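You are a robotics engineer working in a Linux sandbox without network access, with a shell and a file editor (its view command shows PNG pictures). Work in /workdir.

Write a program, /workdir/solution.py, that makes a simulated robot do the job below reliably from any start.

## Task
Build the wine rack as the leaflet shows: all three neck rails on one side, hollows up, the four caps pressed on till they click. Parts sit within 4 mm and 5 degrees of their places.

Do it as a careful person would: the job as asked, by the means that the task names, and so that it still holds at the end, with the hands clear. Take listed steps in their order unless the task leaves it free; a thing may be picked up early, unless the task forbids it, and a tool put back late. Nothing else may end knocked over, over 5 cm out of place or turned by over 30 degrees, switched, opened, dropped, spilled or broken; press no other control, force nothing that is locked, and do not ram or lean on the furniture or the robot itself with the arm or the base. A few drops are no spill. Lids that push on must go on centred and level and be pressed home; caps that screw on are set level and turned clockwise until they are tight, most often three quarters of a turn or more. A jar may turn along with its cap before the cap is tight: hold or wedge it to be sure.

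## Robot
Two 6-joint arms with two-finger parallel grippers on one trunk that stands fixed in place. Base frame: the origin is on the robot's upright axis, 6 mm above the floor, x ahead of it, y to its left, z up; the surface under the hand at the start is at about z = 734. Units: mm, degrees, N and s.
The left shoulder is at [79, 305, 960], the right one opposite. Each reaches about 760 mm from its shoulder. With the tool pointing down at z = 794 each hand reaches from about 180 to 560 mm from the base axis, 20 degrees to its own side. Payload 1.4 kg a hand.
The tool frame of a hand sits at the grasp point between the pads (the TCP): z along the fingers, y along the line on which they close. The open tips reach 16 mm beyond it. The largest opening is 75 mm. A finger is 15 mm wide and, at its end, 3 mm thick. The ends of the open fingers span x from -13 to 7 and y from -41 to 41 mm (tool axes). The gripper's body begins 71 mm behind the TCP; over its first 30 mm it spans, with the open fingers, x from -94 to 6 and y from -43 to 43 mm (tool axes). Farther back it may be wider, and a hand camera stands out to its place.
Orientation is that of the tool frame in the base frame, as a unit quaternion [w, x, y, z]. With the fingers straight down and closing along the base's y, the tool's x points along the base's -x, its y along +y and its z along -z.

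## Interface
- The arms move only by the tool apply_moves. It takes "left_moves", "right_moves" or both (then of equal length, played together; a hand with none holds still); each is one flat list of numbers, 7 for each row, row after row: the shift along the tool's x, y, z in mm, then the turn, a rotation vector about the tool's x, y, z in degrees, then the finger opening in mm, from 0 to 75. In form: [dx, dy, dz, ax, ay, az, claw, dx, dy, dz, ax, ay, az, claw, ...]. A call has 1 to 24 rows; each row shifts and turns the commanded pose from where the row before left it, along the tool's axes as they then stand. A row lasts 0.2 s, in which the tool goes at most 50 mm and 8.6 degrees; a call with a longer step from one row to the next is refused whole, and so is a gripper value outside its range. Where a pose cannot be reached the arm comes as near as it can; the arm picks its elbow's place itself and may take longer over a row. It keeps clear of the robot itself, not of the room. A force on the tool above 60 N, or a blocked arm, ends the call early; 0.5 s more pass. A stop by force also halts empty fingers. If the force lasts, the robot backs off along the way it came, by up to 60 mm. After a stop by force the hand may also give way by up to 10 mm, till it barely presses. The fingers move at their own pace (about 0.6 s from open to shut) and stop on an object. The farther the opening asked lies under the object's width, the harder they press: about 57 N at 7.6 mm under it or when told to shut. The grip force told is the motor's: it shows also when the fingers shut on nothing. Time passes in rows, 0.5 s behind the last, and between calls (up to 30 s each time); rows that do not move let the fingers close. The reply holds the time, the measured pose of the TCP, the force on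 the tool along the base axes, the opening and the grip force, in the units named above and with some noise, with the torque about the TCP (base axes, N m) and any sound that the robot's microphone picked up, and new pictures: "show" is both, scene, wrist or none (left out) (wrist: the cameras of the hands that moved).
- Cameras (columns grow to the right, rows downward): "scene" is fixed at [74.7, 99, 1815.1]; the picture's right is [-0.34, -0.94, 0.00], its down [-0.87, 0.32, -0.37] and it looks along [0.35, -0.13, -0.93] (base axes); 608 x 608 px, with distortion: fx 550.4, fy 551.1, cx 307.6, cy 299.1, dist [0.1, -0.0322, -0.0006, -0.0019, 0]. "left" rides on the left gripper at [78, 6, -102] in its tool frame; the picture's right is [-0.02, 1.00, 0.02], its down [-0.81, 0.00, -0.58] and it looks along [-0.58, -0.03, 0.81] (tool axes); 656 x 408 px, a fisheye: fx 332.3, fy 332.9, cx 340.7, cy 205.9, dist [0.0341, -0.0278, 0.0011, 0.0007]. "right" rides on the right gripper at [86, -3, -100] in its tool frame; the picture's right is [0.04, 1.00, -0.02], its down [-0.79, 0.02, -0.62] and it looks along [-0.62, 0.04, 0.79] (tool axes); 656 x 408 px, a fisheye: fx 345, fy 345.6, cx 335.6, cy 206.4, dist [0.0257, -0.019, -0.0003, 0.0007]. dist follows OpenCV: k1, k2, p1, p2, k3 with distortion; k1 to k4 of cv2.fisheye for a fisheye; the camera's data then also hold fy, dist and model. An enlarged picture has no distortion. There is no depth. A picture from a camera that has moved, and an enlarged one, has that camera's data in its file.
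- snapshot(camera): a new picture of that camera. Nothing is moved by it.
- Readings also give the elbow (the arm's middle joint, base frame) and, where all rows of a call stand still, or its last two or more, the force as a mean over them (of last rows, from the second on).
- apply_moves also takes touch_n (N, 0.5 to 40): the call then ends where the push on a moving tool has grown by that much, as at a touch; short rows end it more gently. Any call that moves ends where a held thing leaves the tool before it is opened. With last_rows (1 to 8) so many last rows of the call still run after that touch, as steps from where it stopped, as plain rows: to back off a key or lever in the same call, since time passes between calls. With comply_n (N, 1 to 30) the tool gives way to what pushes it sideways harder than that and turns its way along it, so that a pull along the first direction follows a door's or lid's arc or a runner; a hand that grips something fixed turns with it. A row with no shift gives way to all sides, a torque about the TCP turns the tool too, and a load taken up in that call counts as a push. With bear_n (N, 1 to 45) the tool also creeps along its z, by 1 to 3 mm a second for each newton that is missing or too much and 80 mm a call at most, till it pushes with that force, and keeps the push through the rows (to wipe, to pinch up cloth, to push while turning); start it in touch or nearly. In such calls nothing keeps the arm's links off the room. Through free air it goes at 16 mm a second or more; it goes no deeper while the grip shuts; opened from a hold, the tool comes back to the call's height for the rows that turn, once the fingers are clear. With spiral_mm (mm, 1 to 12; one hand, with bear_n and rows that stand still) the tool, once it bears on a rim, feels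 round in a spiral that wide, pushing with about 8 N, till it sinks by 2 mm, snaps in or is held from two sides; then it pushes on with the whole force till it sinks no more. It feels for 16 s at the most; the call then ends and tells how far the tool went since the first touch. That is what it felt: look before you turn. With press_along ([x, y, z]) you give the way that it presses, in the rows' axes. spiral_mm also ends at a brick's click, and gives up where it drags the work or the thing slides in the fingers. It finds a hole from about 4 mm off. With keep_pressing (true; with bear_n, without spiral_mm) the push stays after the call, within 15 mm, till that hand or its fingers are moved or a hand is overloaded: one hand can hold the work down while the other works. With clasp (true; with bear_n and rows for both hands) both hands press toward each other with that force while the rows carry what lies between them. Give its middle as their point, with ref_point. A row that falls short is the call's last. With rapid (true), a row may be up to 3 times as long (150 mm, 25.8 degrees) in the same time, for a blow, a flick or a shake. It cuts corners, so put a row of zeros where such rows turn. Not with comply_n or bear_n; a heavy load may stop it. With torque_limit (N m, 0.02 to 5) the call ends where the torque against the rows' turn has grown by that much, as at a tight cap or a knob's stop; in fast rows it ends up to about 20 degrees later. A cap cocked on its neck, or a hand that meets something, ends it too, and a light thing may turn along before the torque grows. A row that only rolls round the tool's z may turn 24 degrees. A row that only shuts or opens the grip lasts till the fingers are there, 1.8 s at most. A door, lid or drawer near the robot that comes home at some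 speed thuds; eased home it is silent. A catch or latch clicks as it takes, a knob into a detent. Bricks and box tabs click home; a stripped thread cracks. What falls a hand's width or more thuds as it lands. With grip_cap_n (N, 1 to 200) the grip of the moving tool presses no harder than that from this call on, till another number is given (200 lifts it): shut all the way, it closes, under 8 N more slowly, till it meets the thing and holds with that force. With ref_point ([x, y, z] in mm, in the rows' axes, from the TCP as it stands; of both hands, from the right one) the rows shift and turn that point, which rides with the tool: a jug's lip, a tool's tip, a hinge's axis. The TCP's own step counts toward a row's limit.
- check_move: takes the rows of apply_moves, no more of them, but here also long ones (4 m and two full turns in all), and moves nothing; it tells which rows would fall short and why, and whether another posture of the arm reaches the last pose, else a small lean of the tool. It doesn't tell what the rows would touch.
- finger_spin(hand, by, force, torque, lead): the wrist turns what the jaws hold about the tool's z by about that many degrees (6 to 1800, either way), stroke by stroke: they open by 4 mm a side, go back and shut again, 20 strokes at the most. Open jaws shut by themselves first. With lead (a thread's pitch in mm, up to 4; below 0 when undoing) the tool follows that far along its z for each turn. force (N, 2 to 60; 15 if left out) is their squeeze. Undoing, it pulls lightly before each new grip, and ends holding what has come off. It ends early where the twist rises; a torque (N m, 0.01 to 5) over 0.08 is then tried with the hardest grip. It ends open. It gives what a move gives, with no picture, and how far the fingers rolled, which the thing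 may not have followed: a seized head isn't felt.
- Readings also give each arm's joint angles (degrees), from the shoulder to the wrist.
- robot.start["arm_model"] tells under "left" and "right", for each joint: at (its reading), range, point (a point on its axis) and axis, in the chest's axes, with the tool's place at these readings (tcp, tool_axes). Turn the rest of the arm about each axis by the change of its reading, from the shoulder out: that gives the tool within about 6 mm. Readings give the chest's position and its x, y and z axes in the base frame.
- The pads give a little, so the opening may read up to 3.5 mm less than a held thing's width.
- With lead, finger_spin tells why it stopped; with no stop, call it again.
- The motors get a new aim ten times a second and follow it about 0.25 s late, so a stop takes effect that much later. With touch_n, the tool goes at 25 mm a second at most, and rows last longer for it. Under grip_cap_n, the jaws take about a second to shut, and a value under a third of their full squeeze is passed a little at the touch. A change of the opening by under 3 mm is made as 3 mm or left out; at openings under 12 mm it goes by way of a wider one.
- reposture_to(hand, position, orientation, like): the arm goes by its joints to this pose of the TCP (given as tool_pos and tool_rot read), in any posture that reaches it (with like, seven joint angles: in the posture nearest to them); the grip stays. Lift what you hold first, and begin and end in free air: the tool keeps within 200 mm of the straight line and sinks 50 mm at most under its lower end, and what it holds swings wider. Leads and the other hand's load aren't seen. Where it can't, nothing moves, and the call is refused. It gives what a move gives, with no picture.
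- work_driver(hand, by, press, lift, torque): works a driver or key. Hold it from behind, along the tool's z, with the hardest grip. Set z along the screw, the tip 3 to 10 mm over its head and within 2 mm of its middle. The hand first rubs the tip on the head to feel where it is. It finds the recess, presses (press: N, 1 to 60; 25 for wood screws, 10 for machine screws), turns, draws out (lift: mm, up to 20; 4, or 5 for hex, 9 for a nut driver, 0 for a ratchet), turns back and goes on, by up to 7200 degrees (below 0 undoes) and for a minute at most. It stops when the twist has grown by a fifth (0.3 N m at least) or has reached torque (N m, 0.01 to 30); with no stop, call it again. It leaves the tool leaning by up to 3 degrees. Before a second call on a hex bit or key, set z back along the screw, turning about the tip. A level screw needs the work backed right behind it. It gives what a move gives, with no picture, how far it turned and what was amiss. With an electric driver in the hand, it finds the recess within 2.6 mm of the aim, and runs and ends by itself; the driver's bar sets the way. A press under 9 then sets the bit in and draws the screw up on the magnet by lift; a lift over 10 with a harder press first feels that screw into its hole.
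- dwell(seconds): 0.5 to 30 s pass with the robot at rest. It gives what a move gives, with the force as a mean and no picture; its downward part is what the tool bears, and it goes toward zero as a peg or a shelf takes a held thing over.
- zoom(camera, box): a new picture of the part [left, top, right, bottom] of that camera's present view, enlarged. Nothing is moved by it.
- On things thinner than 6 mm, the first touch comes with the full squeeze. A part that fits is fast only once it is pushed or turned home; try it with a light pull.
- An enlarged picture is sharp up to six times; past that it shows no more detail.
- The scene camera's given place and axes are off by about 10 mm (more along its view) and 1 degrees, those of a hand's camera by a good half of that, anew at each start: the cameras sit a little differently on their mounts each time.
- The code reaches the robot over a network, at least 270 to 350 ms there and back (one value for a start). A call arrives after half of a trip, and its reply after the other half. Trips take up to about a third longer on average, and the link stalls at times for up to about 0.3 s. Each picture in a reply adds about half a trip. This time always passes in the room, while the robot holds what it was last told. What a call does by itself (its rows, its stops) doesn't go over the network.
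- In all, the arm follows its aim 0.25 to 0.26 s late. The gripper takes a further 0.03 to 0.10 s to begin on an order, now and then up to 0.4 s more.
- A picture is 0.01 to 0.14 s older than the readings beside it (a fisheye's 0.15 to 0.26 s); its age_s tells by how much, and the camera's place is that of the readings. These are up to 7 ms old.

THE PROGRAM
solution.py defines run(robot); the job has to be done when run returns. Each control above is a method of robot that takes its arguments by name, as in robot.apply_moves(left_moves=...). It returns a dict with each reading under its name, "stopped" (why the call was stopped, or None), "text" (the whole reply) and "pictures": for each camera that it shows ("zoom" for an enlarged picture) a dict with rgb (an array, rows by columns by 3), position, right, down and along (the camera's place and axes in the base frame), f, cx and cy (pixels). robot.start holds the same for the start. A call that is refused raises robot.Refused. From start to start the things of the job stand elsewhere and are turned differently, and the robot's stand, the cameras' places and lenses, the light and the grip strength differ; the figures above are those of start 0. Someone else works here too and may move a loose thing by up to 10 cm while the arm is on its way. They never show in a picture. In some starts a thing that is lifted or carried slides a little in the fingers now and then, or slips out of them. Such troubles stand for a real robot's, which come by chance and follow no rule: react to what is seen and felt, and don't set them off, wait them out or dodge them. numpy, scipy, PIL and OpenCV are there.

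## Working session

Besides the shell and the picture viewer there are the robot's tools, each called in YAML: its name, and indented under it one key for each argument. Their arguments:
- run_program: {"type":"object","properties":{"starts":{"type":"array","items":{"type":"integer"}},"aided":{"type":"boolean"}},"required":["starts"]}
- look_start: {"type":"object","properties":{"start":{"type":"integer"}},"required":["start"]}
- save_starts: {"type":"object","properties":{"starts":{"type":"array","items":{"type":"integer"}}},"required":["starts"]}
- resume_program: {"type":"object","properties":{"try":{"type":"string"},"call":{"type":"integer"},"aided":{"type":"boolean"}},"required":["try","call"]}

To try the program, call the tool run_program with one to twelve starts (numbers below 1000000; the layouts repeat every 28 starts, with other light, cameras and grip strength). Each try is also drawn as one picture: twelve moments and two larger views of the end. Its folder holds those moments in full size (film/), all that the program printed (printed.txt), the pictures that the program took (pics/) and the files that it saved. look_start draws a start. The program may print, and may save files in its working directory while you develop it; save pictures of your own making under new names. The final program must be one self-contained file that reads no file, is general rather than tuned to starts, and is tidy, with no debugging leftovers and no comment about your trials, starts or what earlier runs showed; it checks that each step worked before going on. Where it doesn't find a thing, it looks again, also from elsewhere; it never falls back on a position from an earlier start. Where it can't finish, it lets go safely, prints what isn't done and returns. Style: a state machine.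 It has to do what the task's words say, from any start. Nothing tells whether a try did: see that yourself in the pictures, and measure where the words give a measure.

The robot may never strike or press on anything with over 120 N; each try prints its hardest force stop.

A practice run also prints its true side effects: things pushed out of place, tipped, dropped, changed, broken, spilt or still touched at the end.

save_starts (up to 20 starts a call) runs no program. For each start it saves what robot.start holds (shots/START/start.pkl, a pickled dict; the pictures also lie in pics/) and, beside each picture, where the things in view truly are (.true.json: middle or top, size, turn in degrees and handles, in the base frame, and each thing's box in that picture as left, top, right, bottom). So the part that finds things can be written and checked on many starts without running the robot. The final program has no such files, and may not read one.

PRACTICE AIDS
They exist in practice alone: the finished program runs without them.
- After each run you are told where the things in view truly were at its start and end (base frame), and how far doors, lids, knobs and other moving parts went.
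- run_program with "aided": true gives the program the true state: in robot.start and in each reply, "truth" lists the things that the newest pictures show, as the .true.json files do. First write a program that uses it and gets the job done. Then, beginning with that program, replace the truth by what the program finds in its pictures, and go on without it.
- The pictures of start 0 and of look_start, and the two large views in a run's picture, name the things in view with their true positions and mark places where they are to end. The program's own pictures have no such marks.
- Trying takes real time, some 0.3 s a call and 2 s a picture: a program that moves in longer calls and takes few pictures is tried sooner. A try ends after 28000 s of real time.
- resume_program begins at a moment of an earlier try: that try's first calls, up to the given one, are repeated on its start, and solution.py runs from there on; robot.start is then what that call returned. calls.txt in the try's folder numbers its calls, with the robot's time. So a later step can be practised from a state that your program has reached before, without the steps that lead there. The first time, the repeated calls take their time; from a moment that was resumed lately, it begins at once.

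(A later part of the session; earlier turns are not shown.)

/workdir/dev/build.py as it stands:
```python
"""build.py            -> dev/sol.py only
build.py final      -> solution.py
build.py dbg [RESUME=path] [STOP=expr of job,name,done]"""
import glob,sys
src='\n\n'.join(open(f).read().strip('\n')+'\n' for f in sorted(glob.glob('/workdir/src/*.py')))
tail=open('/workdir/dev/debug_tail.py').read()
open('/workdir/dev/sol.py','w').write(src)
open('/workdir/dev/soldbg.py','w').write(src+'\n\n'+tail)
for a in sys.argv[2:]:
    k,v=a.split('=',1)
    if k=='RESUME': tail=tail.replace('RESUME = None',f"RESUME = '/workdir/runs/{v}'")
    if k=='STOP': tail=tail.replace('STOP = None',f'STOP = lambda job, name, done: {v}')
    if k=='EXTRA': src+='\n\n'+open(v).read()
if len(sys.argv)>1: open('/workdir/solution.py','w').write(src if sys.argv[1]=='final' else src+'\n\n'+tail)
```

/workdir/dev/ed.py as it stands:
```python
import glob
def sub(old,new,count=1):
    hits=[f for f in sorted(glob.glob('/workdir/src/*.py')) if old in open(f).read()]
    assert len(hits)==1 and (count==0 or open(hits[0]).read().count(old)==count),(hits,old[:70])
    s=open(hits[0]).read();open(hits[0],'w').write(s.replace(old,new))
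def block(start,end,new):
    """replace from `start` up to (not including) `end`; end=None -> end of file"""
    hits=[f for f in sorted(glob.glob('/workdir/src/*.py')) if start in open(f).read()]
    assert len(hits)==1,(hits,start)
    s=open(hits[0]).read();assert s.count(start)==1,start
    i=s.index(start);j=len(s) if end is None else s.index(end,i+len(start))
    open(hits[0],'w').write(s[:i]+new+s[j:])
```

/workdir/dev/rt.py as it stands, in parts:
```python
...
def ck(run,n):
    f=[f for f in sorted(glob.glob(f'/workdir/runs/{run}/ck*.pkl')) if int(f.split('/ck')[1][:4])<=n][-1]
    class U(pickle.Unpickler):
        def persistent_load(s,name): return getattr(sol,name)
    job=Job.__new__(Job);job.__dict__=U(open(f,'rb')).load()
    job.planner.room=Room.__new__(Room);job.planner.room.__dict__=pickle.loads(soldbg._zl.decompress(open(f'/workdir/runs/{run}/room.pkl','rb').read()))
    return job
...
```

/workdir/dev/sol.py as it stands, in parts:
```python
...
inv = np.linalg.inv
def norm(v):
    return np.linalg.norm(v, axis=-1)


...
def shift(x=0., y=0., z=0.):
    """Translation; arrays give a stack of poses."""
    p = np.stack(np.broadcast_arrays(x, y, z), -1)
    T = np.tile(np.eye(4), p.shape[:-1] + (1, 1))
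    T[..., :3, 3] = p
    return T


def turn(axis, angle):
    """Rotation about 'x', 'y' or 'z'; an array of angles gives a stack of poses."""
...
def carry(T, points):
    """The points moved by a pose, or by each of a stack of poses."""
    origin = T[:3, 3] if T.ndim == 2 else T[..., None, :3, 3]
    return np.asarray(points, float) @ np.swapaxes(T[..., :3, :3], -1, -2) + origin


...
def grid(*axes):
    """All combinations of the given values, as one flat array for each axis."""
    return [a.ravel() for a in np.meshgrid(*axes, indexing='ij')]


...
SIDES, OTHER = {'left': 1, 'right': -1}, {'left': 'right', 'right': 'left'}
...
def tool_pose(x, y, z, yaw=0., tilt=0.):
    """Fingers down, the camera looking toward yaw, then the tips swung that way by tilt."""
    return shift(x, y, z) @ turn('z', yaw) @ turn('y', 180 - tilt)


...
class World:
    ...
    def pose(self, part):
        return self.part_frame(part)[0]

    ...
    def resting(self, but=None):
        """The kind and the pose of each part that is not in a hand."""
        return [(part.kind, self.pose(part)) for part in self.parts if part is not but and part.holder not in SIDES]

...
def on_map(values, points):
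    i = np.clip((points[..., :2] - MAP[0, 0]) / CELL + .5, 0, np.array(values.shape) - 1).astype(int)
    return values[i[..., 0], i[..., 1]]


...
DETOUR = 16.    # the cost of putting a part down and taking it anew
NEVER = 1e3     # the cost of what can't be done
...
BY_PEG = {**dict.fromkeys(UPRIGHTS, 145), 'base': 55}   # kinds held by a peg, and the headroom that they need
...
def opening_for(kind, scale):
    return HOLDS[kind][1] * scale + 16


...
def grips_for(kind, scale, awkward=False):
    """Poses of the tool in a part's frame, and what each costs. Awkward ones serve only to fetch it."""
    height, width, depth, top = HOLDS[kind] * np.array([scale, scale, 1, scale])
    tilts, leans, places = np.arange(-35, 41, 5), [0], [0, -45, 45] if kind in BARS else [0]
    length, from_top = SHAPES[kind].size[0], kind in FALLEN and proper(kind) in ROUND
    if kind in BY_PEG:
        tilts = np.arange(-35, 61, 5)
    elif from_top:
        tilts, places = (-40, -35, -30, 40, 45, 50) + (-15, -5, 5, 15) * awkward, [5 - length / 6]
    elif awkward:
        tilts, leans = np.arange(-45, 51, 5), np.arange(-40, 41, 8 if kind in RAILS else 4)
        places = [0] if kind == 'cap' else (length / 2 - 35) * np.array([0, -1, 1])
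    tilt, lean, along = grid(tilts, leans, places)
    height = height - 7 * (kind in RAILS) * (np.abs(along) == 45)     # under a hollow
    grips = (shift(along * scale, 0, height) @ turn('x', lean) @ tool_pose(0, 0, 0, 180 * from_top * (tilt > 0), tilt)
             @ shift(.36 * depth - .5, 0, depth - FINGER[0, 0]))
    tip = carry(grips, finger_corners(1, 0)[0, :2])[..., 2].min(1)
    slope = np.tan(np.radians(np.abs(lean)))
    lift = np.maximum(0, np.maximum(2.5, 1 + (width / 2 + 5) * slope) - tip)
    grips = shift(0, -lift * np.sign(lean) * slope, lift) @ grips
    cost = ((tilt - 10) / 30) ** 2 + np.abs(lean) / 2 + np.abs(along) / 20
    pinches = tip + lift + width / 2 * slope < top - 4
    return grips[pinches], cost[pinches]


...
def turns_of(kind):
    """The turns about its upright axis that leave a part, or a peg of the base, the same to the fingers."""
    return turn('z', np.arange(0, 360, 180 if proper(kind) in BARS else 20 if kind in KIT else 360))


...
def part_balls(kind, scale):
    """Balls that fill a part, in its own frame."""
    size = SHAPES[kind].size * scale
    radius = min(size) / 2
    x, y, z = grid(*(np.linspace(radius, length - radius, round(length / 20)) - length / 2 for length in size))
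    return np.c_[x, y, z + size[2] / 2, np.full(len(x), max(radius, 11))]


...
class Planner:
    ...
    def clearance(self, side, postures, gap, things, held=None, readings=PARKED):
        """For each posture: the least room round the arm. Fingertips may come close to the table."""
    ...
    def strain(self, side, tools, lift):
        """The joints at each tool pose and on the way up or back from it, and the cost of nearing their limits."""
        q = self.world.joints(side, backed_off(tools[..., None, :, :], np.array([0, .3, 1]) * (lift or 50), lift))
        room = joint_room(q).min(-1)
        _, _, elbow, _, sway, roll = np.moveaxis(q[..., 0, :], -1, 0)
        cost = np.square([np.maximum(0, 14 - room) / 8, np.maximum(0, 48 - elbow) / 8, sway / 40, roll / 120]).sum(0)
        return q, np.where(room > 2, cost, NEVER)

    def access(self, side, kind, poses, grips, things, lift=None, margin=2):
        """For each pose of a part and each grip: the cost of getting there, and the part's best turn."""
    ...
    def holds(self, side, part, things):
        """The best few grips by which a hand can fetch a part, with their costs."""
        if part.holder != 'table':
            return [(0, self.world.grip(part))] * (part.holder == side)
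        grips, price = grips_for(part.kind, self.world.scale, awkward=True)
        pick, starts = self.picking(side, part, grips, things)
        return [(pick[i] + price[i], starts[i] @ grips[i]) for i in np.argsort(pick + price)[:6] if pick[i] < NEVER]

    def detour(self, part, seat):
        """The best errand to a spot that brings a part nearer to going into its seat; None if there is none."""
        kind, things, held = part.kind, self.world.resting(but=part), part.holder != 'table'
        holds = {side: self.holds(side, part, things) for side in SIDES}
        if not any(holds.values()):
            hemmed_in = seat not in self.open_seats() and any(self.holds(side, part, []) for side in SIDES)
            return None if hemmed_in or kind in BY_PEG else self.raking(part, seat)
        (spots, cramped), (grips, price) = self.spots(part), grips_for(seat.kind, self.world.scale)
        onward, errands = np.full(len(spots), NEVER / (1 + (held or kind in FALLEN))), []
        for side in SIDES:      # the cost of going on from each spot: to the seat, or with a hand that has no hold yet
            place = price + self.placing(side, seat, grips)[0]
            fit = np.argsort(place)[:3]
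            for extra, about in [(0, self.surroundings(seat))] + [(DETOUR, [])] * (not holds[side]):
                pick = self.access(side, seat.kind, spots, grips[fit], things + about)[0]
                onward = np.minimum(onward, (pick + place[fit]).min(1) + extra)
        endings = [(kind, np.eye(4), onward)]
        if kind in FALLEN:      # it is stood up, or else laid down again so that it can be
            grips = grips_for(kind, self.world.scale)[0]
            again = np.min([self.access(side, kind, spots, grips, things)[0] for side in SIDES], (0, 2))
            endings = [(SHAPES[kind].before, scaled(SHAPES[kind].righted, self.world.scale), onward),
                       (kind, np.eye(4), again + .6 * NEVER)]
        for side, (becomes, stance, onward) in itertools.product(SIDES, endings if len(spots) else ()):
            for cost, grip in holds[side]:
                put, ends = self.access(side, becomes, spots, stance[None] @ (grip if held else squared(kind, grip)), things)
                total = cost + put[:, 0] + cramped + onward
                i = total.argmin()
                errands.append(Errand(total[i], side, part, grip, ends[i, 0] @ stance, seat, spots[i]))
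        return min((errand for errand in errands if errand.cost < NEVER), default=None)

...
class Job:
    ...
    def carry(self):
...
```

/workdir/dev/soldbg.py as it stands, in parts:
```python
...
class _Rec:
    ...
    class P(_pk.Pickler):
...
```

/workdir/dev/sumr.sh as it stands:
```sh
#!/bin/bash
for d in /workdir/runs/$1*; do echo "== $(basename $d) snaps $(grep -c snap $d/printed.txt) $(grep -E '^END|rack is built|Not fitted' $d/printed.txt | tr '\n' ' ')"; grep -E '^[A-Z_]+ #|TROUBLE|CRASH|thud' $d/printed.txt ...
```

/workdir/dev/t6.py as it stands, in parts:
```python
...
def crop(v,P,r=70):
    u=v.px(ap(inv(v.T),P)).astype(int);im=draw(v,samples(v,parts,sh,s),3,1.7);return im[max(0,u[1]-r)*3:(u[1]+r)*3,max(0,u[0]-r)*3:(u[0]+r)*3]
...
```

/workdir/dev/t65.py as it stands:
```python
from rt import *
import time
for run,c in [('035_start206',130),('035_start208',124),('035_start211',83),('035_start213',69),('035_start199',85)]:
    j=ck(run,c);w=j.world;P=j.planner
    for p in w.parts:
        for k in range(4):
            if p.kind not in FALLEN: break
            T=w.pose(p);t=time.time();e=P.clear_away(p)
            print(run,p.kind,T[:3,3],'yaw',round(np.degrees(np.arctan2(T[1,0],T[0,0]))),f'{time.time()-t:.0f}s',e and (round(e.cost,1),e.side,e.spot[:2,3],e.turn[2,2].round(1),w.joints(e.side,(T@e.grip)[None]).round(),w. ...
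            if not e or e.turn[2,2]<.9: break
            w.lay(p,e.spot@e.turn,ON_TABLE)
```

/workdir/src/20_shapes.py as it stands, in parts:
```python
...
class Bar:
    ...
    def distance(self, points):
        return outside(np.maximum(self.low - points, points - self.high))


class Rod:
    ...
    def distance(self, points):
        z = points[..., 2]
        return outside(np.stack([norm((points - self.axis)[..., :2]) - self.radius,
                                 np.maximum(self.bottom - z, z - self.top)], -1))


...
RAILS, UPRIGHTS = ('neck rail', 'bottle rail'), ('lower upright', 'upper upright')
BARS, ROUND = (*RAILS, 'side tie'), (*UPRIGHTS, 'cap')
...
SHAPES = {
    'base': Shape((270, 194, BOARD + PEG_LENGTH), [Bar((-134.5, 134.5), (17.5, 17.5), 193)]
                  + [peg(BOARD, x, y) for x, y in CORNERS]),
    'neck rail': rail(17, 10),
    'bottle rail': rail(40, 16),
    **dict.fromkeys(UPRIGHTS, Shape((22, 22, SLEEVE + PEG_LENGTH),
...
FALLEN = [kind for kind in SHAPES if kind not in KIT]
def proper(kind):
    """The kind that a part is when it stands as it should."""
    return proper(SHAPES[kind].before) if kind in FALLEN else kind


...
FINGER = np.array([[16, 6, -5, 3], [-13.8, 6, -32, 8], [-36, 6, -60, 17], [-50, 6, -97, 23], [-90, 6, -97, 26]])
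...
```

```bash
cd /workdir/dev; cat > t66.py <<'E'
from rt import *
for run,c in [('036_start211',95),('036_start213',78),('036_start199',174)]:
    j=ck(run,c);w=j.world;P=j.planner
    for p in w.parts:
        if p.kind in FALLEN:
            T=w.pose(p);things=w.resting(but=p)
            print(run,p.kind,T[:3,3],'yaw',round(np.degrees(np.arctan2(T[1,0],T[0,0]))),'holder',on_map(P.room.holder,T[:3,3]).round(),'rim',on_map(P.room.rim,T[:3,3]).round())
            print('  near',[(k,np.round(SHAPES[k].solids[0].distance(carry(inv(t)@T,part_balls(p.kind,w.scale)[:,:3])).min())) for k,t in things if norm(t[:2,3]-T[:2,3])<200 and SHAPES[k].solids[0].distance(carry(inv(t)@T,part_balls(p.kind,w.scale)[:,:3])).min()<60])
            grips,price=grips_for(p.kind,w.scale,True)
            for s in SIDES:
                q,cost=P.strain(s,T@turns_of(p.kind)@grips,None)
                ok=cost<NEVER
                print('  ',s,len(grips),cost.round(1),P.clearance(s,q[ok].reshape(-1,6),opening_for(p.kind,w.scale),things).reshape(-1,3).min(1).round(1) if ok.any() else '',len(P.holds(s,p,things)))
E
python t66.py | sed 's/np.float64//g'; python - <<'E'
from PIL import Image
ims=[Image.open(f'/workdir/runs/036_start{n}/film.png').crop((0,600,1280,1000)) for n in (211,213,199)]
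o=Image.new('RGB',(1280,1200))
for i,m in enumerate(ims): o.paste(m,(0,400*i))
o.save('/workdir/v/a.png')
E
```

```text
036_start211 fallen lower upright [ 424.1  -363.59  734.59] yaw -23 holder 28.0 rim 148.0
  near [('upper upright', (59.0)), ('side tie', (32.0))]
   left 10 [1000. 1000. 1000. 1000. 1000. 1000. 1000. 1000. 1000. 1000.]  0
   right 10 [1000. 1000. 1000. 1000. 1000. 1000.    0.    0. 1000. 1000.] [-5.4  1.8] 0
036_start213 fallen cap [205.67 -47.04 737.34] yaw 16 holder 179.0 rim 16.0
  near []
   left 10 [   1.     0.8    0.7 1000.  1000.  1000.     0.5    0.4    0.6    0.8] [-24.6 -14.3  -5.   -6.8 -19.1 -53.9 -42.1] 0
   right 10 [   1.     0.2    0.2 1000.  1000.  1000.     0.1    0.1 1000.  1000. ] [-21.7  -6.8  -5.8 -32.  -41.6] 0
036_start199 fallen lower upright [334.67 -39.76 732.9 ] yaw 43 holder 117.0 rim 120.0
  near [('cap', (34.0)), ('side tie', (20.0))]
   left 10 [1.5 1.3 1.1 1.8 2.2 2.9 0.7 0.6 0.5 0.7] [-19.5 -17.6 -21.9  -0.7  -3.2 -15.2 -12.9 -12.9  -1.2  -1.2] 0
   right 10 [1000. 1000. 1000. 1000. 1000. 1000.    0.    0. 1000. 1000.] [-12.9 -12.9] 0
```

View /workdir/v/a.png

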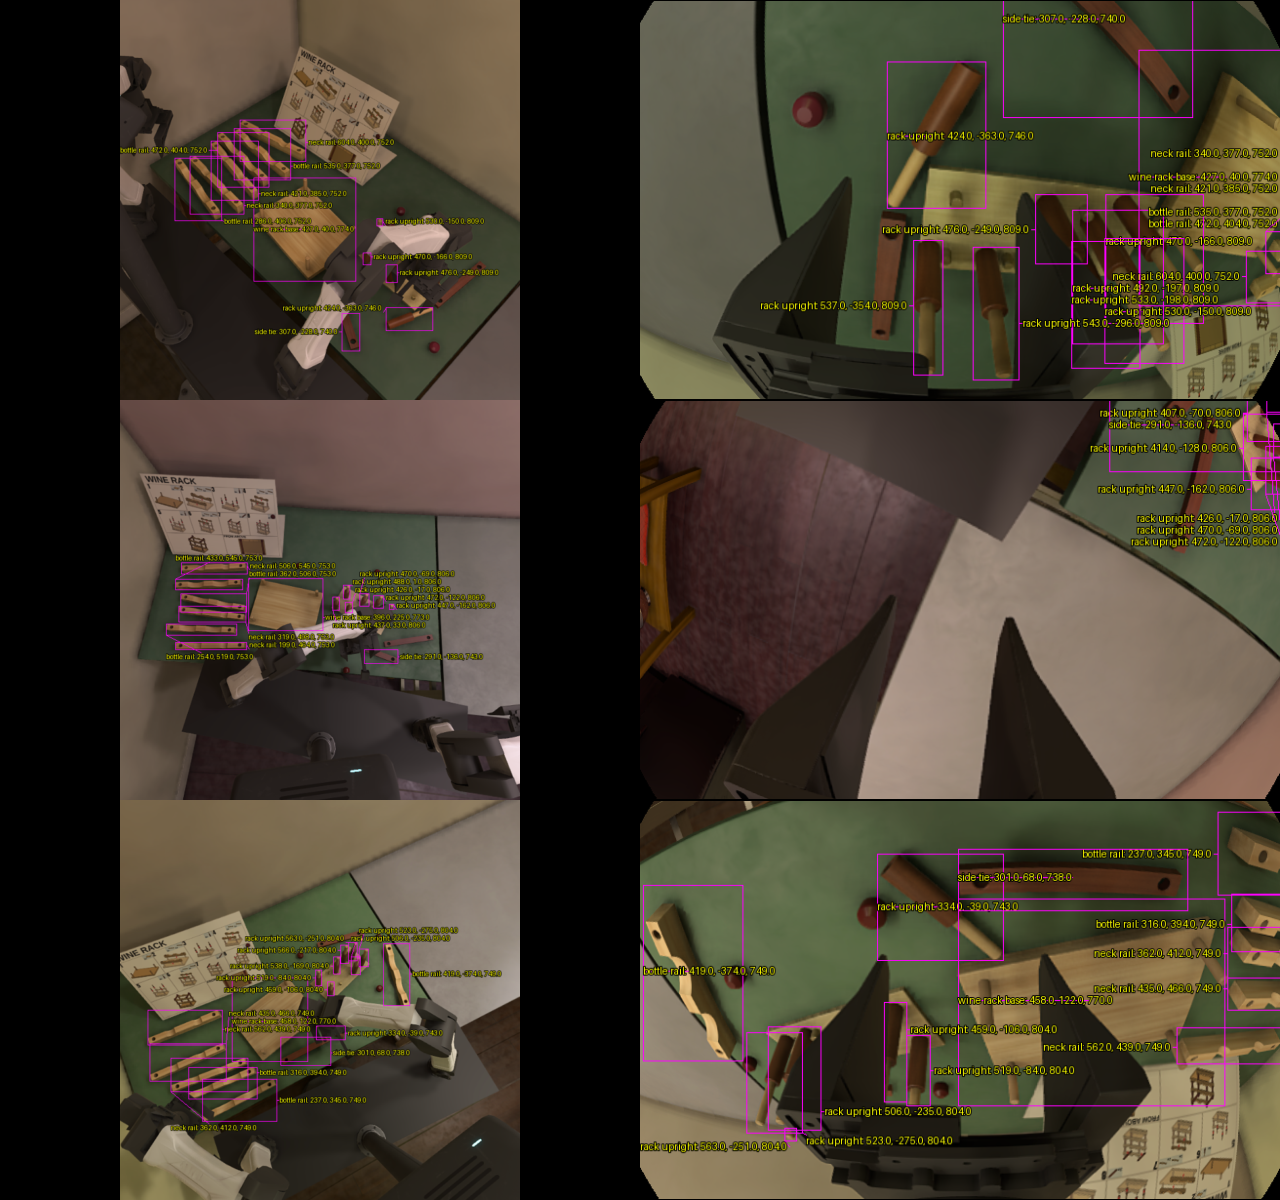

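```bash
cd /workdir/dev; cat > e1.py <<'E'
from ed import *
block("""    tilts, leans, places = np.arange(-35, 41, 5)""","""    tip = carry(grips""",
"""    tilts, leans, yaws, places = np.arange(-35, 41, 5), [0], [0], [0, -45, 45] if kind in BARS else [0]
    length, from_top = SHAPES[kind].size[0], kind in FALLEN and proper(kind) in ROUND
    if kind in BY_PEG:
        tilts = np.arange(-35, 61, 5)
    elif from_top:
        tilts, yaws, places = np.arange(-40, 51, 5), (0, 180), 4 - length * np.array([.11, .25, .38])
    elif awkward:
        tilts, leans = np.arange(-45, 51, 5), np.arange(-40, 41, 8 if kind in RAILS else 4)
        places = [0] if kind == 'cap' else (length / 2 - 35) * np.array([0, -1, 1])
    tilt, lean, yaw, along = grid(tilts, leans, yaws, places)
    height = height - 7 * (kind in RAILS) * (np.abs(along) == 45)     # under a hollow
    grips = (shift(along * scale, 0, height) @ turn('x', lean) @ tool_pose(0, 0, 0, yaw, tilt)
             @ shift(.36 * depth - .5, 0, depth - FINGER[0, 0]))
""")
sub("""np.abs(lean) / 2 + np.abs(along) / 20
""","""np.abs(lean) / 2 + np.abs(along) / 20
    cost += DETOUR * from_top * (grips[:, 0, 2] > -.45)     # such a grip can't stand it up
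""")
sub("""            grips = grips_for(kind, self.world.scale)[0]
            again = np.min([self.access(side, kind, spots, grips, things)[0] for side in SIDES], (0, 2))
""","""            grips, price = grips_for(kind, self.world.scale)
            grips = grips[np.argsort(price)[:12]]
            again = np.min([self.access(side, kind, spots, grips, things)[0] for side in SIDES], (0, 2))
""")
E
python e1.py; python build.py; sed -i "s/^for run,c in .*/for run,c in [('036_start211',95),('036_start213',78),('036_start199',174),('035_start206',130)]:/" t65.py; python t65.py | sed 's/np.float64//g;s/array//g' | cut -c1-250
```

```text
036_start211 fallen lower upright [ 424.1  -363.59  734.59] yaw -23 6s ((618.0), 'right', ([279.28, 152.08]), (1.0), ([[ -8.,  26., 135., -11.,   6.,  16.]]), ([[ 60.,  46.,  95.,  12., -17., -26.]]))
036_start211 fallen lower upright [279.28 152.08 734.59] yaw 93 5s ((8.0), 'left', ([260.66, 100.08]), (0.0), ([[-27.,  18., 146.,   1.,  25.,  55.]]), ([[ -9.,  45., 127.,  30.,  56., -67.]]))
036_start213 fallen cap [205.67 -47.04 737.34] yaw 16 16s ((20.1), 'left', ([327.85,   5.34]), (0.5), ([[-51.,  52.,  91.,  49.,  23., -65.]]), ([[-48.,  31., 125.,  -7.,  -0.,  -2.]]))
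036_start199 fallen lower upright [334.67 -39.76 732.9 ] yaw 43 6s ((14.8), 'left', ([ 382.21, -189.64]), (0.0), ([[-41.,  54.,  82.,  52.,  44.,  93.]]), ([[-70.,  76.,  51.,  40., -44., 107.]]))
035_start206 fallen lower upright [ 402.13 -482.2   733.98] yaw -29 4s ((617.4), 'right', ([ 288.38, -457.71]), (1.0), ([[-27.,  54.,  80.,  54.,   1.,  -0.]]), ([[-28.,  34., 119.,  35.,   4., -28.]]))
035_start206 fallen lower upright [ 288.38 -457.71  733.98] yaw -2 8s ((3.3), 'right', ([ 336.73, -472.97]), (0.0), ([[-24.,  55.,  91.,  66.,  12., -21.]]), ([[-15.,  22., 161., -54.,  36.,  21.]]))
```

```bash
cd /workdir; python dev/build.py dbg; rm -rf dev/src_037; cp -r src dev/src_037; df -h /workdir | tail -1
```

```text
/dev/vda        252G  8.3G   73G  11% /
```

run_program:
  starts: [210,212,214,215,216,217,218,219,220,221]

```text
start 210: the program ran to its end; ended at 1064 s after 337 calls; force stops 2, the hardest at 79 N; side effects: none; picture: runs/037_start210/film.png
truly, at the start (base frame, mm): wine rack base middle [398.0, 307.0, 780.0], turned -94.0 degrees; neck rail middle [453.0, 629.0, 759.0], turned 91.0 degrees; bottle rail middle [281.0, 615.0, 759.0], turned -80.0 degrees; rack upright middle [419.0, 9.0, 813.0], turned 26.0 degrees; rack upright middle [453.0, -29.0, 813.0], turned -10.0 degrees; rack upright middle [468.0, -68.0, 813.0], turned 67.0 degrees; rack upright middle [480.0, -123.0, 813.0], turned 176.0 degrees; neck rail middle [210.0, 605.0, 759.0], turned -83.0 degrees; bottle rail middle [408.0, 592.0, 759.0], turned -89.0 degrees; rack upright middle [473.0, 61.0, 813.0], turned -26.0 degrees; rack upright middle [500.0, -15.0, 813.0], turned 159.0 degrees; rack upright middle [522.0, -44.0, 813.0], turned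 -116.0 degrees; rack upright middle [567.0, -96.0, 813.0], turned 166.0 degrees; neck rail middle [346.0, 605.0, 759.0], turned -83.0 degrees; bottle rail middle [155.0, 552.0, 759.0], turned -88.0 degrees; side tie middle [223.0, 47.0, 748.0], turned -81.0 degrees
truly, at the end (base frame, mm): wine rack base middle [431.0, 274.0, 780.0], turned 91.0 degrees; neck rail middle [476.0, 637.0, 759.0], turned 108.0 degrees; bottle rail middle [276.0, 646.0, 759.0], turned -88.0 degrees; rack upright middle [419.0, 9.0, 813.0], turned 26.0 degrees; rack upright middle [453.0, -29.0, 813.0], turned -10.0 degrees; rack upright middle [468.0, -68.0, 813.0], turned 67.0 degrees; rack upright middle [480.0, -123.0, 813.0], turned 176.0 degrees; neck rail middle [207.0, 606.0, 759.0], turned -87.0 degrees; bottle rail middle [439.0, 629.0, 759.0], turned -66.0 degrees; rack upright middle [473.0, 61.0, 813.0], turned -26.0 degrees; rack upright middle [500.0, -15.0, 813.0], turned 159.0 degrees; rack upright middle [522.0, -44.0, 813.0], turned -116.0 degrees; rack upright middle [567.0, -96.0, 813.0], turned 166.0 degrees; neck rail middle [351.0, 272.0, 777.0], turned -89.0 degrees; bottle rail middle [430.0, 310.0, 777.0], turned 117.0 degrees; side tie middle [223.0, 47.0, 748.0], turned -81.0 degrees

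start 212: the program ran to its end; ended at 1930 s after 750 calls; force stops 0; side effects: none; picture: runs/037_start212/film.png
truly, at the start (base frame, mm): wine rack base middle [371.0, 195.0, 787.0], turned 174.0 degrees; neck rail middle [422.0, 505.0, 766.0], turned 96.0 degrees; bottle rail middle [242.0, 516.0, 766.0], turned 88.0 degrees; rack upright middle [347.0, -62.0, 821.0], turned -119.0 degrees; rack upright middle [347.0, -122.0, 821.0], turned -125.0 degrees; rack upright middle [346.0, -182.0, 821.0], turned -171.0 degrees; rack upright middle [339.0, -224.0, 821.0], turned -99.0 degrees; neck rail middle [310.0, 471.0, 766.0], turned -85.0 degrees; bottle rail middle [482.0, 445.0, 766.0], turned -92.0 degrees; rack upright middle [419.0, -83.0, 821.0], turned -34.0 degrees; rack upright middle [407.0, -138.0, 821.0], turned -141.0 degrees; rack upright middle [395.0, -171.0, 821.0], turned -178.0 degrees; rack upright middle [411.0, -224.0, 821.0], turned 5.0 degrees; neck rail middle [363.0, 496.0, 766.0], turned -86.0 degrees; bottle rail middle [556.0, 480.0, 766.0], turned -102.0 degrees; side tie middle [178.0, -109.0, 755.0], turned -94.0 degrees
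truly, at the end (base frame, mm): wine rack base middle [354.0, 169.0, 787.0], turned 134.0 degrees; neck rail middle [412.0, 225.0, 889.0], turned -46.0 degrees; bottle rail middle [297.0, 112.0, 889.0], turned -46.0 degrees; rack upright middle [333.0, 305.0, 866.0], turned -67.0 degrees; rack upright middle [490.0, 144.0, 866.0], turned -90.0 degrees; rack upright middle [375.0, 32.0, 866.0], turned 177.0 degrees; rack upright middle [218.0, 193.0, 866.0], turned -44.0 degrees; neck rail middle [412.0, 225.0, 993.0], turned 134.0 degrees; bottle rail middle [297.0, 112.0, 784.0], turned 134.0 degrees; rack upright middle [490.0, 144.0, 970.0], turned -15.0 degrees; rack upright middle [333.0, 305.0, 970.0], turned -87.0 degrees; rack upright middle [218.0, 193.0, 970.0], turned -124.0 degrees; rack upright middle [375.0, 32.0, 970.0], turned 36.0 degrees; neck rail middle [412.0, 225.0, 784.0], turned 134.0 degrees; bottle rail middle [297.0, 113.0, 993.0], turned 134.0 degrees; side tie middle [276.0, 249.0, 1016.0], turned 44.0 degrees

start 214: the program ran to its end; ended at 1157 s after 365 calls; force stops 0; side effects: none; picture: runs/037_start214/film.png
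truly, at the start (base frame, mm): wine rack base middle [430.0, 109.0, 769.0], turned -88.0 degrees; neck rail middle [533.0, 414.0, 749.0], turned 68.0 degrees; bottle rail middle [456.0, 435.0, 749.0], turned -106.0 degrees; rack upright middle [504.0, -105.0, 803.0], turned 152.0 degrees; rack upright middle [485.0, -179.0, 803.0], turned -126.0 degrees; rack upright middle [494.0, -232.0, 803.0], turned 8.0 degrees; rack upright middle [475.0, -263.0, 803.0], turned -93.0 degrees; neck rail middle [343.0, 435.0, 749.0], turned -95.0 degrees; bottle rail middle [609.0, 345.0, 749.0], turned -96.0 degrees; rack upright middle [558.0, -118.0, 803.0], turned -173.0 degrees; rack upright middle [535.0, -153.0, 803.0], turned -151.0 degrees; rack upright middle [546.0, -198.0, 803.0], turned -125.0 degrees; rack upright middle [546.0, -280.0, 803.0], turned 86.0 degrees; neck rail middle [392.0, 416.0, 749.0], turned -95.0 degrees; bottle rail middle [278.0, 383.0, 749.0], turned -99.0 degrees; side tie middle [253.0, -180.0, 738.0], turned -98.0 degrees
truly, at the end (base frame, mm): wine rack base middle [338.0, 108.0, 769.0], turned -77.0 degrees; neck rail middle [533.0, 414.0, 749.0], turned 68.0 degrees; bottle rail middle [456.0, 435.0, 749.0], turned -106.0 degrees; rack upright middle [391.0, 235.0, 847.0], turned -165.0 degrees; rack upright middle [440.0, 17.0, 847.0], turned -101.0 degrees; rack upright middle [235.0, 200.0, 847.0], turned 15.0 degrees; rack upright middle [285.0, -18.0, 847.0], turned -30.0 degrees; neck rail middle [401.0, 409.0, 766.0], turned -119.0 degrees; bottle rail middle [260.0, 90.0, 766.0], turned 103.0 degrees; rack upright middle [558.0, -118.0, 803.0], turned -173.0 degrees; rack upright middle [535.0, -152.0, 803.0], turned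 -151.0 degrees; rack upright middle [546.0, -198.0, 803.0], turned -125.0 degrees; rack upright middle [546.0, -280.0, 803.0], turned 86.0 degrees; neck rail middle [416.0, 126.0, 766.0], turned 103.0 degrees; bottle rail middle [278.0, 383.0, 749.0], turned -99.0 degrees; side tie middle [253.0, -180.0, 738.0], turned -98.0 degrees

start 215: the program ran to its end; ended at 355 s after 122 calls; force stops 0; side effects: none; picture: runs/037_start215/film.png
truly, at the start (base frame, mm): wine rack base middle [340.0, 229.0, 782.0], turned -79.0 degrees; neck rail middle [188.0, 266.0, 761.0], turned 96.0 degrees; bottle rail middle [398.0, 542.0, 761.0], turned -87.0 degrees; rack upright middle [392.0, 35.0, 817.0], turned 68.0 degrees; rack upright middle [409.0, -24.0, 817.0], turned 150.0 degrees; rack upright middle [431.0, -64.0, 817.0], turned 74.0 degrees; rack upright middle [443.0, -142.0, 817.0], turned -148.0 degrees; neck rail middle [329.0, 571.0, 761.0], turned -79.0 degrees; bottle rail middle [174.0, 559.0, 761.0], turned -67.0 degrees; rack upright middle [455.0, 54.0, 817.0], turned -71.0 degrees; rack upright middle [470.0, -22.0, 817.0], turned -4.0 degrees; rack upright middle [472.0, -67.0, 817.0], turned -67.0 degrees; rack upright middle [485.0, -124.0, 817.0], turned 117.0 degrees; neck rail middle [458.0, 492.0, 761.0], turned -80.0 degrees; bottle rail middle [274.0, 523.0, 761.0], turned 101.0 degrees; side tie middle [250.0, -57.0, 749.0], turned -88.0 degrees
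truly, at the end (base frame, mm): wine rack base middle [340.0, 229.0, 782.0], turned -79.0 degrees; neck rail middle [624.0, 36.0, 761.0], turned -88.0 degrees; bottle rail middle [398.0, 542.0, 761.0], turned -87.0 degrees; rack upright middle [392.0, 35.0, 817.0], turned 68.0 degrees; rack upright middle [409.0, -24.0, 817.0], turned 150.0 degrees; rack upright middle [431.0, -64.0, 817.0], turned 74.0 degrees; rack upright middle [443.0, -142.0, 817.0], turned -148.0 degrees; neck rail middle [329.0, 571.0, 761.0], turned -79.0 degrees; bottle rail middle [174.0, 559.0, 761.0], turned -67.0 degrees; rack upright middle [455.0, 54.0, 817.0], turned -71.0 degrees; rack upright middle [470.0, -22.0, 817.0], turned -4.0 degrees; rack upright middle [472.0, -67.0, 817.0], turned -67.0 degrees; rack upright middle [485.0, -124.0, 817.0], turned 117.0 degrees; neck rail middle [458.0, 492.0, 761.0], turned -80.0 degrees; bottle rail middle [274.0, 523.0, 761.0], turned 101.0 degrees; side tie middle [250.0, -57.0, 749.0], turned -88.0 degrees

start 216: the program ran to its end; ended at 1794 s after 759 calls; force stops 0; side effects: none; picture: runs/037_start216/film.png
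truly, at the start (base frame, mm): wine rack base middle [436.0, 154.0, 768.0], turned -77.0 degrees; neck rail middle [252.0, 442.0, 749.0], turned -88.0 degrees; bottle rail middle [451.0, 438.0, 749.0], turned -89.0 degrees; rack upright middle [412.0, -66.0, 800.0], turned 66.0 degrees; rack upright middle [409.0, -103.0, 800.0], turned -5.0 degrees; rack upright middle [409.0, -178.0, 800.0], turned -77.0 degrees; rack upright middle [408.0, -233.0, 800.0], turned -37.0 degrees; neck rail middle [319.0, 458.0, 749.0], turned -96.0 degrees; bottle rail middle [494.0, 496.0, 749.0], turned -90.0 degrees; rack upright middle [458.0, -60.0, 800.0], turned -90.0 degrees; rack upright middle [452.0, -103.0, 800.0], turned -126.0 degrees; rack upright middle [451.0, -202.0, 800.0], turned 66.0 degrees; rack upright middle [448.0, -240.0, 800.0], turned -90.0 degrees; neck rail middle [380.0, 461.0, 749.0], turned -106.0 degrees; bottle rail middle [548.0, 487.0, 749.0], turned -86.0 degrees; side tie middle [270.0, -131.0, 739.0], turned -82.0 degrees
truly, at the end (base frame, mm): wine rack base middle [436.0, 154.0, 768.0], turned -77.0 degrees; neck rail middle [418.0, 433.0, 749.0], turned -157.0 degrees; bottle rail middle [364.0, 138.0, 959.0], turned 103.0 degrees; rack upright middle [485.0, 272.0, 841.0], turned 111.0 degrees; rack upright middle [340.0, 239.0, 841.0], turned 16.0 degrees; rack upright middle [388.0, 36.0, 841.0], turned -71.0 degrees; rack upright middle [532.0, 70.0, 841.0], turned -13.0 degrees; neck rail middle [509.0, 172.0, 862.0], turned 103.0 degrees; bottle rail middle [364.0, 137.0, 862.0], turned 103.0 degrees; rack upright middle [485.0, 272.0, 938.0], turned -65.0 degrees; rack upright middle [340.0, 239.0, 938.0], turned -99.0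 degrees; rack upright middle [388.0, 36.0, 938.0], turned 30.0 degrees; rack upright middle [532.0, 70.0, 938.0], turned -53.0 degrees; neck rail middle [509.0, 171.0, 766.0], turned 103.0 degrees; bottle rail middle [364.0, 137.0, 766.0], turned -77.0 degrees; side tie middle [270.0, -131.0, 739.0], turned -82.0 degrees

start 217: the program ran to its end; ended at 1831 s after 722 calls; force stops 0; side effects: none; picture: runs/037_start217/film.png
truly, at the start (base frame, mm): wine rack base middle [342.0, 223.0, 778.0], turned -180.0 degrees; neck rail middle [337.0, 609.0, 758.0], turned 100.0 degrees; bottle rail middle [385.0, 593.0, 758.0], turned -83.0 degrees; rack upright middle [401.0, 20.0, 810.0], turned 118.0 degrees; rack upright middle [422.0, -8.0, 810.0], turned 134.0 degrees; rack upright middle [425.0, -78.0, 810.0], turned -8.0 degrees; rack upright middle [426.0, -116.0, 810.0], turned 46.0 degrees; neck rail middle [235.0, 586.0, 758.0], turned -69.0 degrees; bottle rail middle [180.0, 583.0, 758.0], turned 108.0 degrees; rack upright middle [477.0, 21.0, 810.0], turned -148.0 degrees; rack upright middle [469.0, -36.0, 810.0], turned 63.0 degrees; rack upright middle [485.0, -69.0, 810.0], turned -160.0 degrees; rack upright middle [478.0, -107.0, 810.0], turned 155.0 degrees; neck rail middle [304.0, 535.0, 758.0], turned -81.0 degrees; bottle rail middle [461.0, 606.0, 758.0], turned -73.0 degrees; side tie middle [267.0, -175.0, 748.0], turned -75.0 degrees
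truly, at the end (base frame, mm): wine rack base middle [345.0, 208.0, 778.0], turned -165.0 degrees; neck rail middle [365.0, 135.0, 972.0], turned 15.0 degrees; bottle rail middle [325.0, 281.0, 972.0], turned -165.0 degrees; rack upright middle [427.0, 309.0, 852.0], turned 152.0 degrees; rack upright middle [467.0, 163.0, 852.0], turned 149.0 degrees; rack upright middle [263.0, 107.0, 852.0], turned -13.0 degrees; rack upright middle [223.0, 253.0, 852.0], turned 107.0 degrees; neck rail middle [365.0, 135.0, 874.0], turned -165.0 degrees; bottle rail middle [325.0, 281.0, 874.0], turned 15.0 degrees; rack upright middle [467.0, 163.0, 950.0], turned -153.0 degrees; rack upright middle [427.0, 309.0, 950.0], turned 98.0 degrees; rack upright middle [223.0, 253.0, 950.0], turned -122.0 degrees; rack upright middle [263.0, 107.0, 950.0], turned 137.0 degrees; neck rail middle [365.0, 135.0, 775.0], turned -165.0 degrees; bottle rail middle [325.0, 281.0, 775.0], turned -165.0 degrees; side tie middle [447.0, 236.0, 994.0], turned -75.0 degrees

start 218: the program ran to its end; ended at 2126 s after 856 calls; force stops 0; side effects: none; picture: runs/037_start218/film.png
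truly, at the start (base frame, mm): wine rack base middle [474.0, 76.0, 770.0], turned -2.0 degrees; neck rail middle [294.0, 236.0, 751.0], turned -93.0 degrees; bottle rail middle [533.0, 403.0, 751.0], turned -96.0 degrees; rack upright middle [448.0, -122.0, 802.0], turned 92.0 degrees; rack upright middle [444.0, -179.0, 802.0], turned -91.0 degrees; rack upright middle [475.0, -201.0, 802.0], turned -42.0 degrees; rack upright middle [448.0, -260.0, 802.0], turned -146.0 degrees; neck rail middle [649.0, 378.0, 751.0], turned 73.0 degrees; bottle rail middle [582.0, 338.0, 751.0], turned -111.0 degrees; rack upright middle [501.0, -116.0, 802.0], turned -130.0 degrees; rack upright middle [503.0, -151.0, 802.0], turned -133.0 degrees; rack upright middle [518.0, -233.0, 802.0], turned -115.0 degrees; rack upright middle [509.0, -292.0, 802.0], turned -93.0 degrees; neck rail middle [470.0, 361.0, 751.0], turned 93.0 degrees; bottle rail middle [416.0, 417.0, 751.0], turned 90.0 degrees; side tie middle [252.0, -356.0, 740.0], turned -104.0 degrees
truly, at the end (base frame, mm): wine rack base middle [384.0, 115.0, 770.0], turned -38.0 degrees; neck rail middle [338.0, 57.0, 865.0], turned -38.0 degrees; bottle rail middle [430.0, 175.0, 865.0], turned 142.0 degrees; rack upright middle [347.0, 239.0, 843.0], turned 111.0 degrees; rack upright middle [513.0, 110.0, 843.0], turned -68.0 degrees; rack upright middle [420.0, -8.0, 843.0], turned -24.0 degrees; rack upright middle [255.0, 121.0, 843.0], turned -101.0 degrees; neck rail middle [338.0, 56.0, 962.0], turned -38.0 degrees; bottle rail middle [430.0, 175.0, 962.0], turned 142.0 degrees; rack upright middle [347.0, 239.0, 941.0], turned -88.0 degrees; rack upright middle [513.0, 110.0, 941.0], turned -114.0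 degrees; rack upright middle [420.0, -8.0, 941.0], turned -74.0 degrees; rack upright middle [255.0, 121.0, 941.0], turned -30.0 degrees; neck rail middle [338.0, 56.0, 768.0], turned -38.0 degrees; bottle rail middle [430.0, 175.0, 768.0], turned -38.0 degrees; side tie middle [467.0, 51.0, 984.0], turned 52.0 degrees

start 219: the program ran to its end; ended at 2105 s after 848 calls; force stops 0; side effects: none; picture: runs/037_start219/film.png
truly, at the start (base frame, mm): wine rack base middle [531.0, 77.0, 776.0], turned 92.0 degrees; neck rail middle [245.0, 303.0, 753.0], turned 99.0 degrees; bottle rail middle [415.0, 431.0, 753.0], turned -80.0 degrees; rack upright middle [567.0, -119.0, 813.0], turned 57.0 degrees; rack upright middle [559.0, -164.0, 813.0], turned 29.0 degrees; rack upright middle [568.0, -266.0, 813.0], turned 80.0 degrees; rack upright middle [562.0, -314.0, 813.0], turned -87.0 degrees; neck rail middle [545.0, 444.0, 753.0], turned -89.0 degrees; bottle rail middle [499.0, 386.0, 753.0], turned -91.0 degrees; rack upright middle [636.0, -121.0, 813.0], turned -161.0 degrees; rack upright middle [621.0, -202.0, 813.0], turned -163.0 degrees; rack upright middle [633.0, -251.0, 813.0], turned 14.0 degrees; rack upright middle [628.0, -293.0, 813.0], turned -142.0 degrees; neck rail middle [375.0, 410.0, 753.0], turned -81.0 degrees; bottle rail middle [292.0, 395.0, 753.0], turned -84.0 degrees; side tie middle [350.0, -259.0, 741.0], turned -88.0 degrees
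truly, at the end (base frame, mm): wine rack base middle [372.0, 55.0, 776.0], turned 107.0 degrees; neck rail middle [455.0, 81.0, 773.0], turned 107.0 degrees; bottle rail middle [289.0, 31.0, 885.0], turned 107.0 degrees; rack upright middle [419.0, 197.0, 860.0], turned 123.0 degrees; rack upright middle [490.0, -35.0, 860.0], turned 38.0 degrees; rack upright middle [253.0, 146.0, 860.0], turned 152.0 degrees; rack upright middle [325.0, -86.0, 860.0], turned -47.0 degrees; neck rail middle [455.0, 80.0, 998.0], turned 107.0 degrees; bottle rail middle [289.0, 30.0, 998.0], turned 107.0 degrees; rack upright middle [419.0, 196.0, 973.0], turned -132.0 degrees; rack upright middle [490.0, -35.0, 973.0], turned -138.0 degrees; rack upright middle [253.0, 146.0, 973.0], turned 86.0 degrees; rack upright middle [324.0, -86.0, 973.0], turned -96.0 degrees; neck rail middle [455.0, 81.0, 885.0], turned 107.0 degrees; bottle rail middle [289.0, 30.0, 773.0], turned 107.0 degrees; side tie middle [336.0, 171.0, 1023.0], turned 17.0 degrees

start 220: the program ran to its end; ended at 1905 s after 764 calls; force stops 0; side effects: none; picture: runs/037_start220/film.png
truly, at the start (base frame, mm): wine rack base middle [483.0, 60.0, 770.0], turned 110.0 degrees; neck rail middle [318.0, 81.0, 748.0], turned -82.0 degrees; bottle rail middle [423.0, 348.0, 748.0], turned -84.0 degrees; rack upright middle [509.0, -132.0, 805.0], turned -134.0 degrees; rack upright middle [496.0, -209.0, 805.0], turned -138.0 degrees; rack upright middle [495.0, -250.0, 805.0], turned 147.0 degrees; rack upright middle [500.0, -304.0, 805.0], turned 76.0 degrees; neck rail middle [368.0, 453.0, 748.0], turned -88.0 degrees; bottle rail middle [540.0, 430.0, 748.0], turned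 -87.0 degrees; rack upright middle [561.0, -118.0, 805.0], turned 148.0 degrees; rack upright middle [579.0, -219.0, 805.0], turned -15.0 degrees; rack upright middle [582.0, -271.0, 805.0], turned -157.0 degrees; rack upright middle [561.0, -321.0, 805.0], turned -137.0 degrees; neck rail middle [494.0, 380.0, 748.0], turned -85.0 degrees; bottle rail middle [645.0, 413.0, 748.0], turned -105.0 degrees; side tie middle [344.0, -277.0, 737.0], turned -89.0 degrees
truly, at the end (base frame, mm): wine rack base middle [407.0, 35.0, 770.0], turned 111.0 degrees; neck rail middle [484.0, 65.0, 874.0], turned -69.0 degrees; bottle rail middle [330.0, 6.0, 767.0], turned 111.0 degrees; rack upright middle [444.0, 172.0, 850.0], turned -101.0 degrees; rack upright middle [525.0, -43.0, 850.0], turned 174.0 degrees; rack upright middle [371.0, -101.0, 850.0], turned 106.0 degrees; neck rail middle [484.0, 64.0, 981.0], turned 111.0 degrees; bottle rail middle [330.0, 6.0, 981.0], turned 111.0 degrees; rack upright middle [443.0, 172.0, 957.0], turned 174.0 degrees; rack upright middle [525.0, -44.0, 957.0], turned -16.0 degrees; neck rail middle [485.0, 65.0, 767.0], turned 111.0 degrees; bottle rail middle [330.0, 7.0, 874.0], turned 111.0 degrees; side tie middle [447.0, -72.0, 1005.0], turned -159.0 degrees; side tie middle [366.0, 143.0, 1005.0], turned 21.0 degrees; end cap middle [290.0, 114.0, 1023.0], turned 40.0 degrees; end cap middle [371.0, -101.0, 1023.0], turned -76.0 degrees

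start 221: the program ran to its end; ended at 1972 s after 788 calls; force stops 0; side effects: none; picture: runs/037_start221/film.png
truly, at the start (base frame, mm): wine rack base middle [478.0, 85.0, 779.0], turned -177.0 degrees; neck rail middle [631.0, 365.0, 757.0], turned -105.0 degrees; bottle rail middle [330.0, 447.0, 757.0], turned -96.0 degrees; rack upright middle [441.0, -132.0, 814.0], turned 43.0 degrees; rack upright middle [461.0, -162.0, 814.0], turned 159.0 degrees; rack upright middle [443.0, -223.0, 814.0], turned -157.0 degrees; rack upright middle [438.0, -288.0, 814.0], turned 118.0 degrees; neck rail middle [539.0, 382.0, 757.0], turned -104.0 degrees; bottle rail middle [585.0, 408.0, 757.0], turned -103.0 degrees; rack upright middle [502.0, -129.0, 814.0], turned 38.0 degrees; rack upright middle [517.0, -176.0, 814.0], turned -89.0 degrees; rack upright middle [503.0, -255.0, 814.0], turned 48.0 degrees; rack upright middle [497.0, -292.0, 814.0], turned -92.0 degrees; neck rail middle [459.0, 335.0, 757.0], turned 75.0 degrees; bottle rail middle [399.0, 389.0, 757.0], turned -96.0 degrees; side tie middle [273.0, 66.0, 746.0], turned 79.0 degrees
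truly, at the end (base frame, mm): wine rack base middle [355.0, 65.0, 779.0], turned 167.0 degrees; neck rail middle [337.0, -16.0, 884.0], turned 167.0 degrees; bottle rail middle [373.0, 146.0, 884.0], turned 167.0 degrees; rack upright middle [487.0, 121.0, 860.0], turned 87.0 degrees; rack upright middle [450.0, -41.0, 860.0], turned 165.0 degrees; rack upright middle [260.0, 172.0, 860.0], turned -112.0 degrees; rack upright middle [224.0, 10.0, 860.0], turned -174.0 degrees; neck rail middle [336.0, -16.0, 991.0], turned 167.0 degrees; bottle rail middle [373.0, 146.0, 991.0], turned 167.0 degrees; rack upright middle [450.0, -42.0, 968.0], turned 47.0 degrees; rack upright middle [487.0, 120.0, 968.0], turned -73.0 degrees; rack upright middle [223.0, 10.0, 968.0], turned 118.0 degrees; rack upright middle [260.0, 172.0, 968.0], turned -70.0 degrees; neck rail middle [337.0, -15.0, 776.0], turned -13.0 degrees; bottle rail middle [374.0, 146.0, 776.0], turned 167.0 degrees; side tie middle [468.0, 39.0, 1015.0], turned 77.0 degrees
```

```bash
cd /workdir; bash dev/sumr.sh 037 150 9
```

```text
== 037_start210 snaps 0 Not fitted: 3 x bottle rail, 4 x lower upright, 2 x neck rail, 4 x upper upright, 2 x side tie, 4 x cap END t1191 cpu209 
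CHOOSE #120 done 0 t481 
SEARCH #120 done 0 t481 
INSERT #167 done 1 t603 
TROUBLE the bottle rail does not go on ['insert']
CARRY #188 done 1 t652 
TROUBLE something holds up the left hand ['carry', 'travel', 'follow', 'check_free']
CARRY #193 done 1 t684 
TROUBLE stopped in row 20 (left hand): the force on the tool passed its limit at 79 N (the readings are from after the stop); the commanded pose is no
CARRY #198 done 1 t717 
== 037_start212 snaps 4 The rack is built. END t2464 cpu178 
SLIDE_BASE #59 done 0 t385 
TROUBLE the base is not where it was ['slide_base']
CHOOSE #67 done 0 t401 
FIND_RACK #67 done 0 t401 
== 037_start214 snaps 0 Not fitted: 2 x neck rail, 2 x bottle rail, 4 x upper upright, 2 x side tie, 4 x cap END t1334 cpu311 
CARRY #284 done 6 t846 
TROUBLE stopped in row 6 (left hand): the held thing left the tool; the commanded pose is now the measured one ['carry', 'travel', 'follow', 'send']
CHOOSE #288 done 6 t852 
SEARCH #288 done 6 t852 
CARRY #302 done 6 t890 
TROUBLE stopped in row 7 (left hand): the held thing left the tool; the commanded pose is now the measured one ['carry', 'travel', 'follow', 'send']
CHOOSE #306 done 6 t895 
SEARCH #306 done 6 t895 
TROUBLE a part is not to be seen ['search']
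== 037_start215 snaps 0 Not fitted: 3 x neck rail, 3 x bottle rail, 4 x lower upright, 4 x upper upright, 2 x side tie, 4 x cap END t509 cpu76 
CHOOSE #91 done 0 t464 
SEARCH #91 done 0 t464 
CHOOSE #97 done 0 t480 
TROUBLE no part can be brought to its place ['choose']
CHOOSE #99 done 0 t483 
TROUBLE no part can be brought to its place ['choose']
CHOOSE #101 done 0 t485 
TROUBLE no part can be brought to its place ['choose']
CHOOSE #103 done 0 t487 
== 037_start216 snaps 0 Not fitted: 1 x neck rail, 2 x side tie, 4 x cap END t2021 cpu190 
CARRY #185 done 3 t665 
TROUBLE the lower upright or the rack does not show where it should ['carry']
CARRY #453 done 12 t1378 
TROUBLE something holds up the left hand ['carry', 'travel', 'follow', 'check_free']
CARRY #459 done 12 t1396 
TROUBLE something holds up the left hand ['carry', 'travel', 'follow', 'check_free']
INSERT #465 done 12 t1407 
TROUBLE something holds up the left hand ['insert', 'steer', 'check_free']
== 037_start217 snaps 4 The rack is built. END t2469 cpu168 
== 037_start218 snaps 4 The rack is built. END t2671 cpu207 
SLIDE_BASE #90 done 0 t459 
TROUBLE there is no clear way for the arm ['slide_base', 'park', 'travel', 'way']
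CHOOSE #148 done 0 t603 
SEARCH #148 done 0 t603 
== 037_start219 snaps 4 The rack is built. END t2843 cpu188 
INSERT #234 done 1 t787 
TROUBLE the bottle rail does not go on ['insert']
INSERT #246 done 1 t810 
TROUBLE the bottle rail does not go on ['insert']
== 037_start220 snaps 4 The rack is built. END t2356 cpu150 
== 037_start221 snaps 4 The rack is built. END t2497 cpu188 
CARRY #194 done 1 t672 
TROUBLE stopped in row 7 (left hand): the held thing left the tool; the commanded pose is now the measured one ['carry', 'travel', 'follow', 'send']
CHOOSE #198 done 1 t677 
SEARCH #198 done 1 t677 
```

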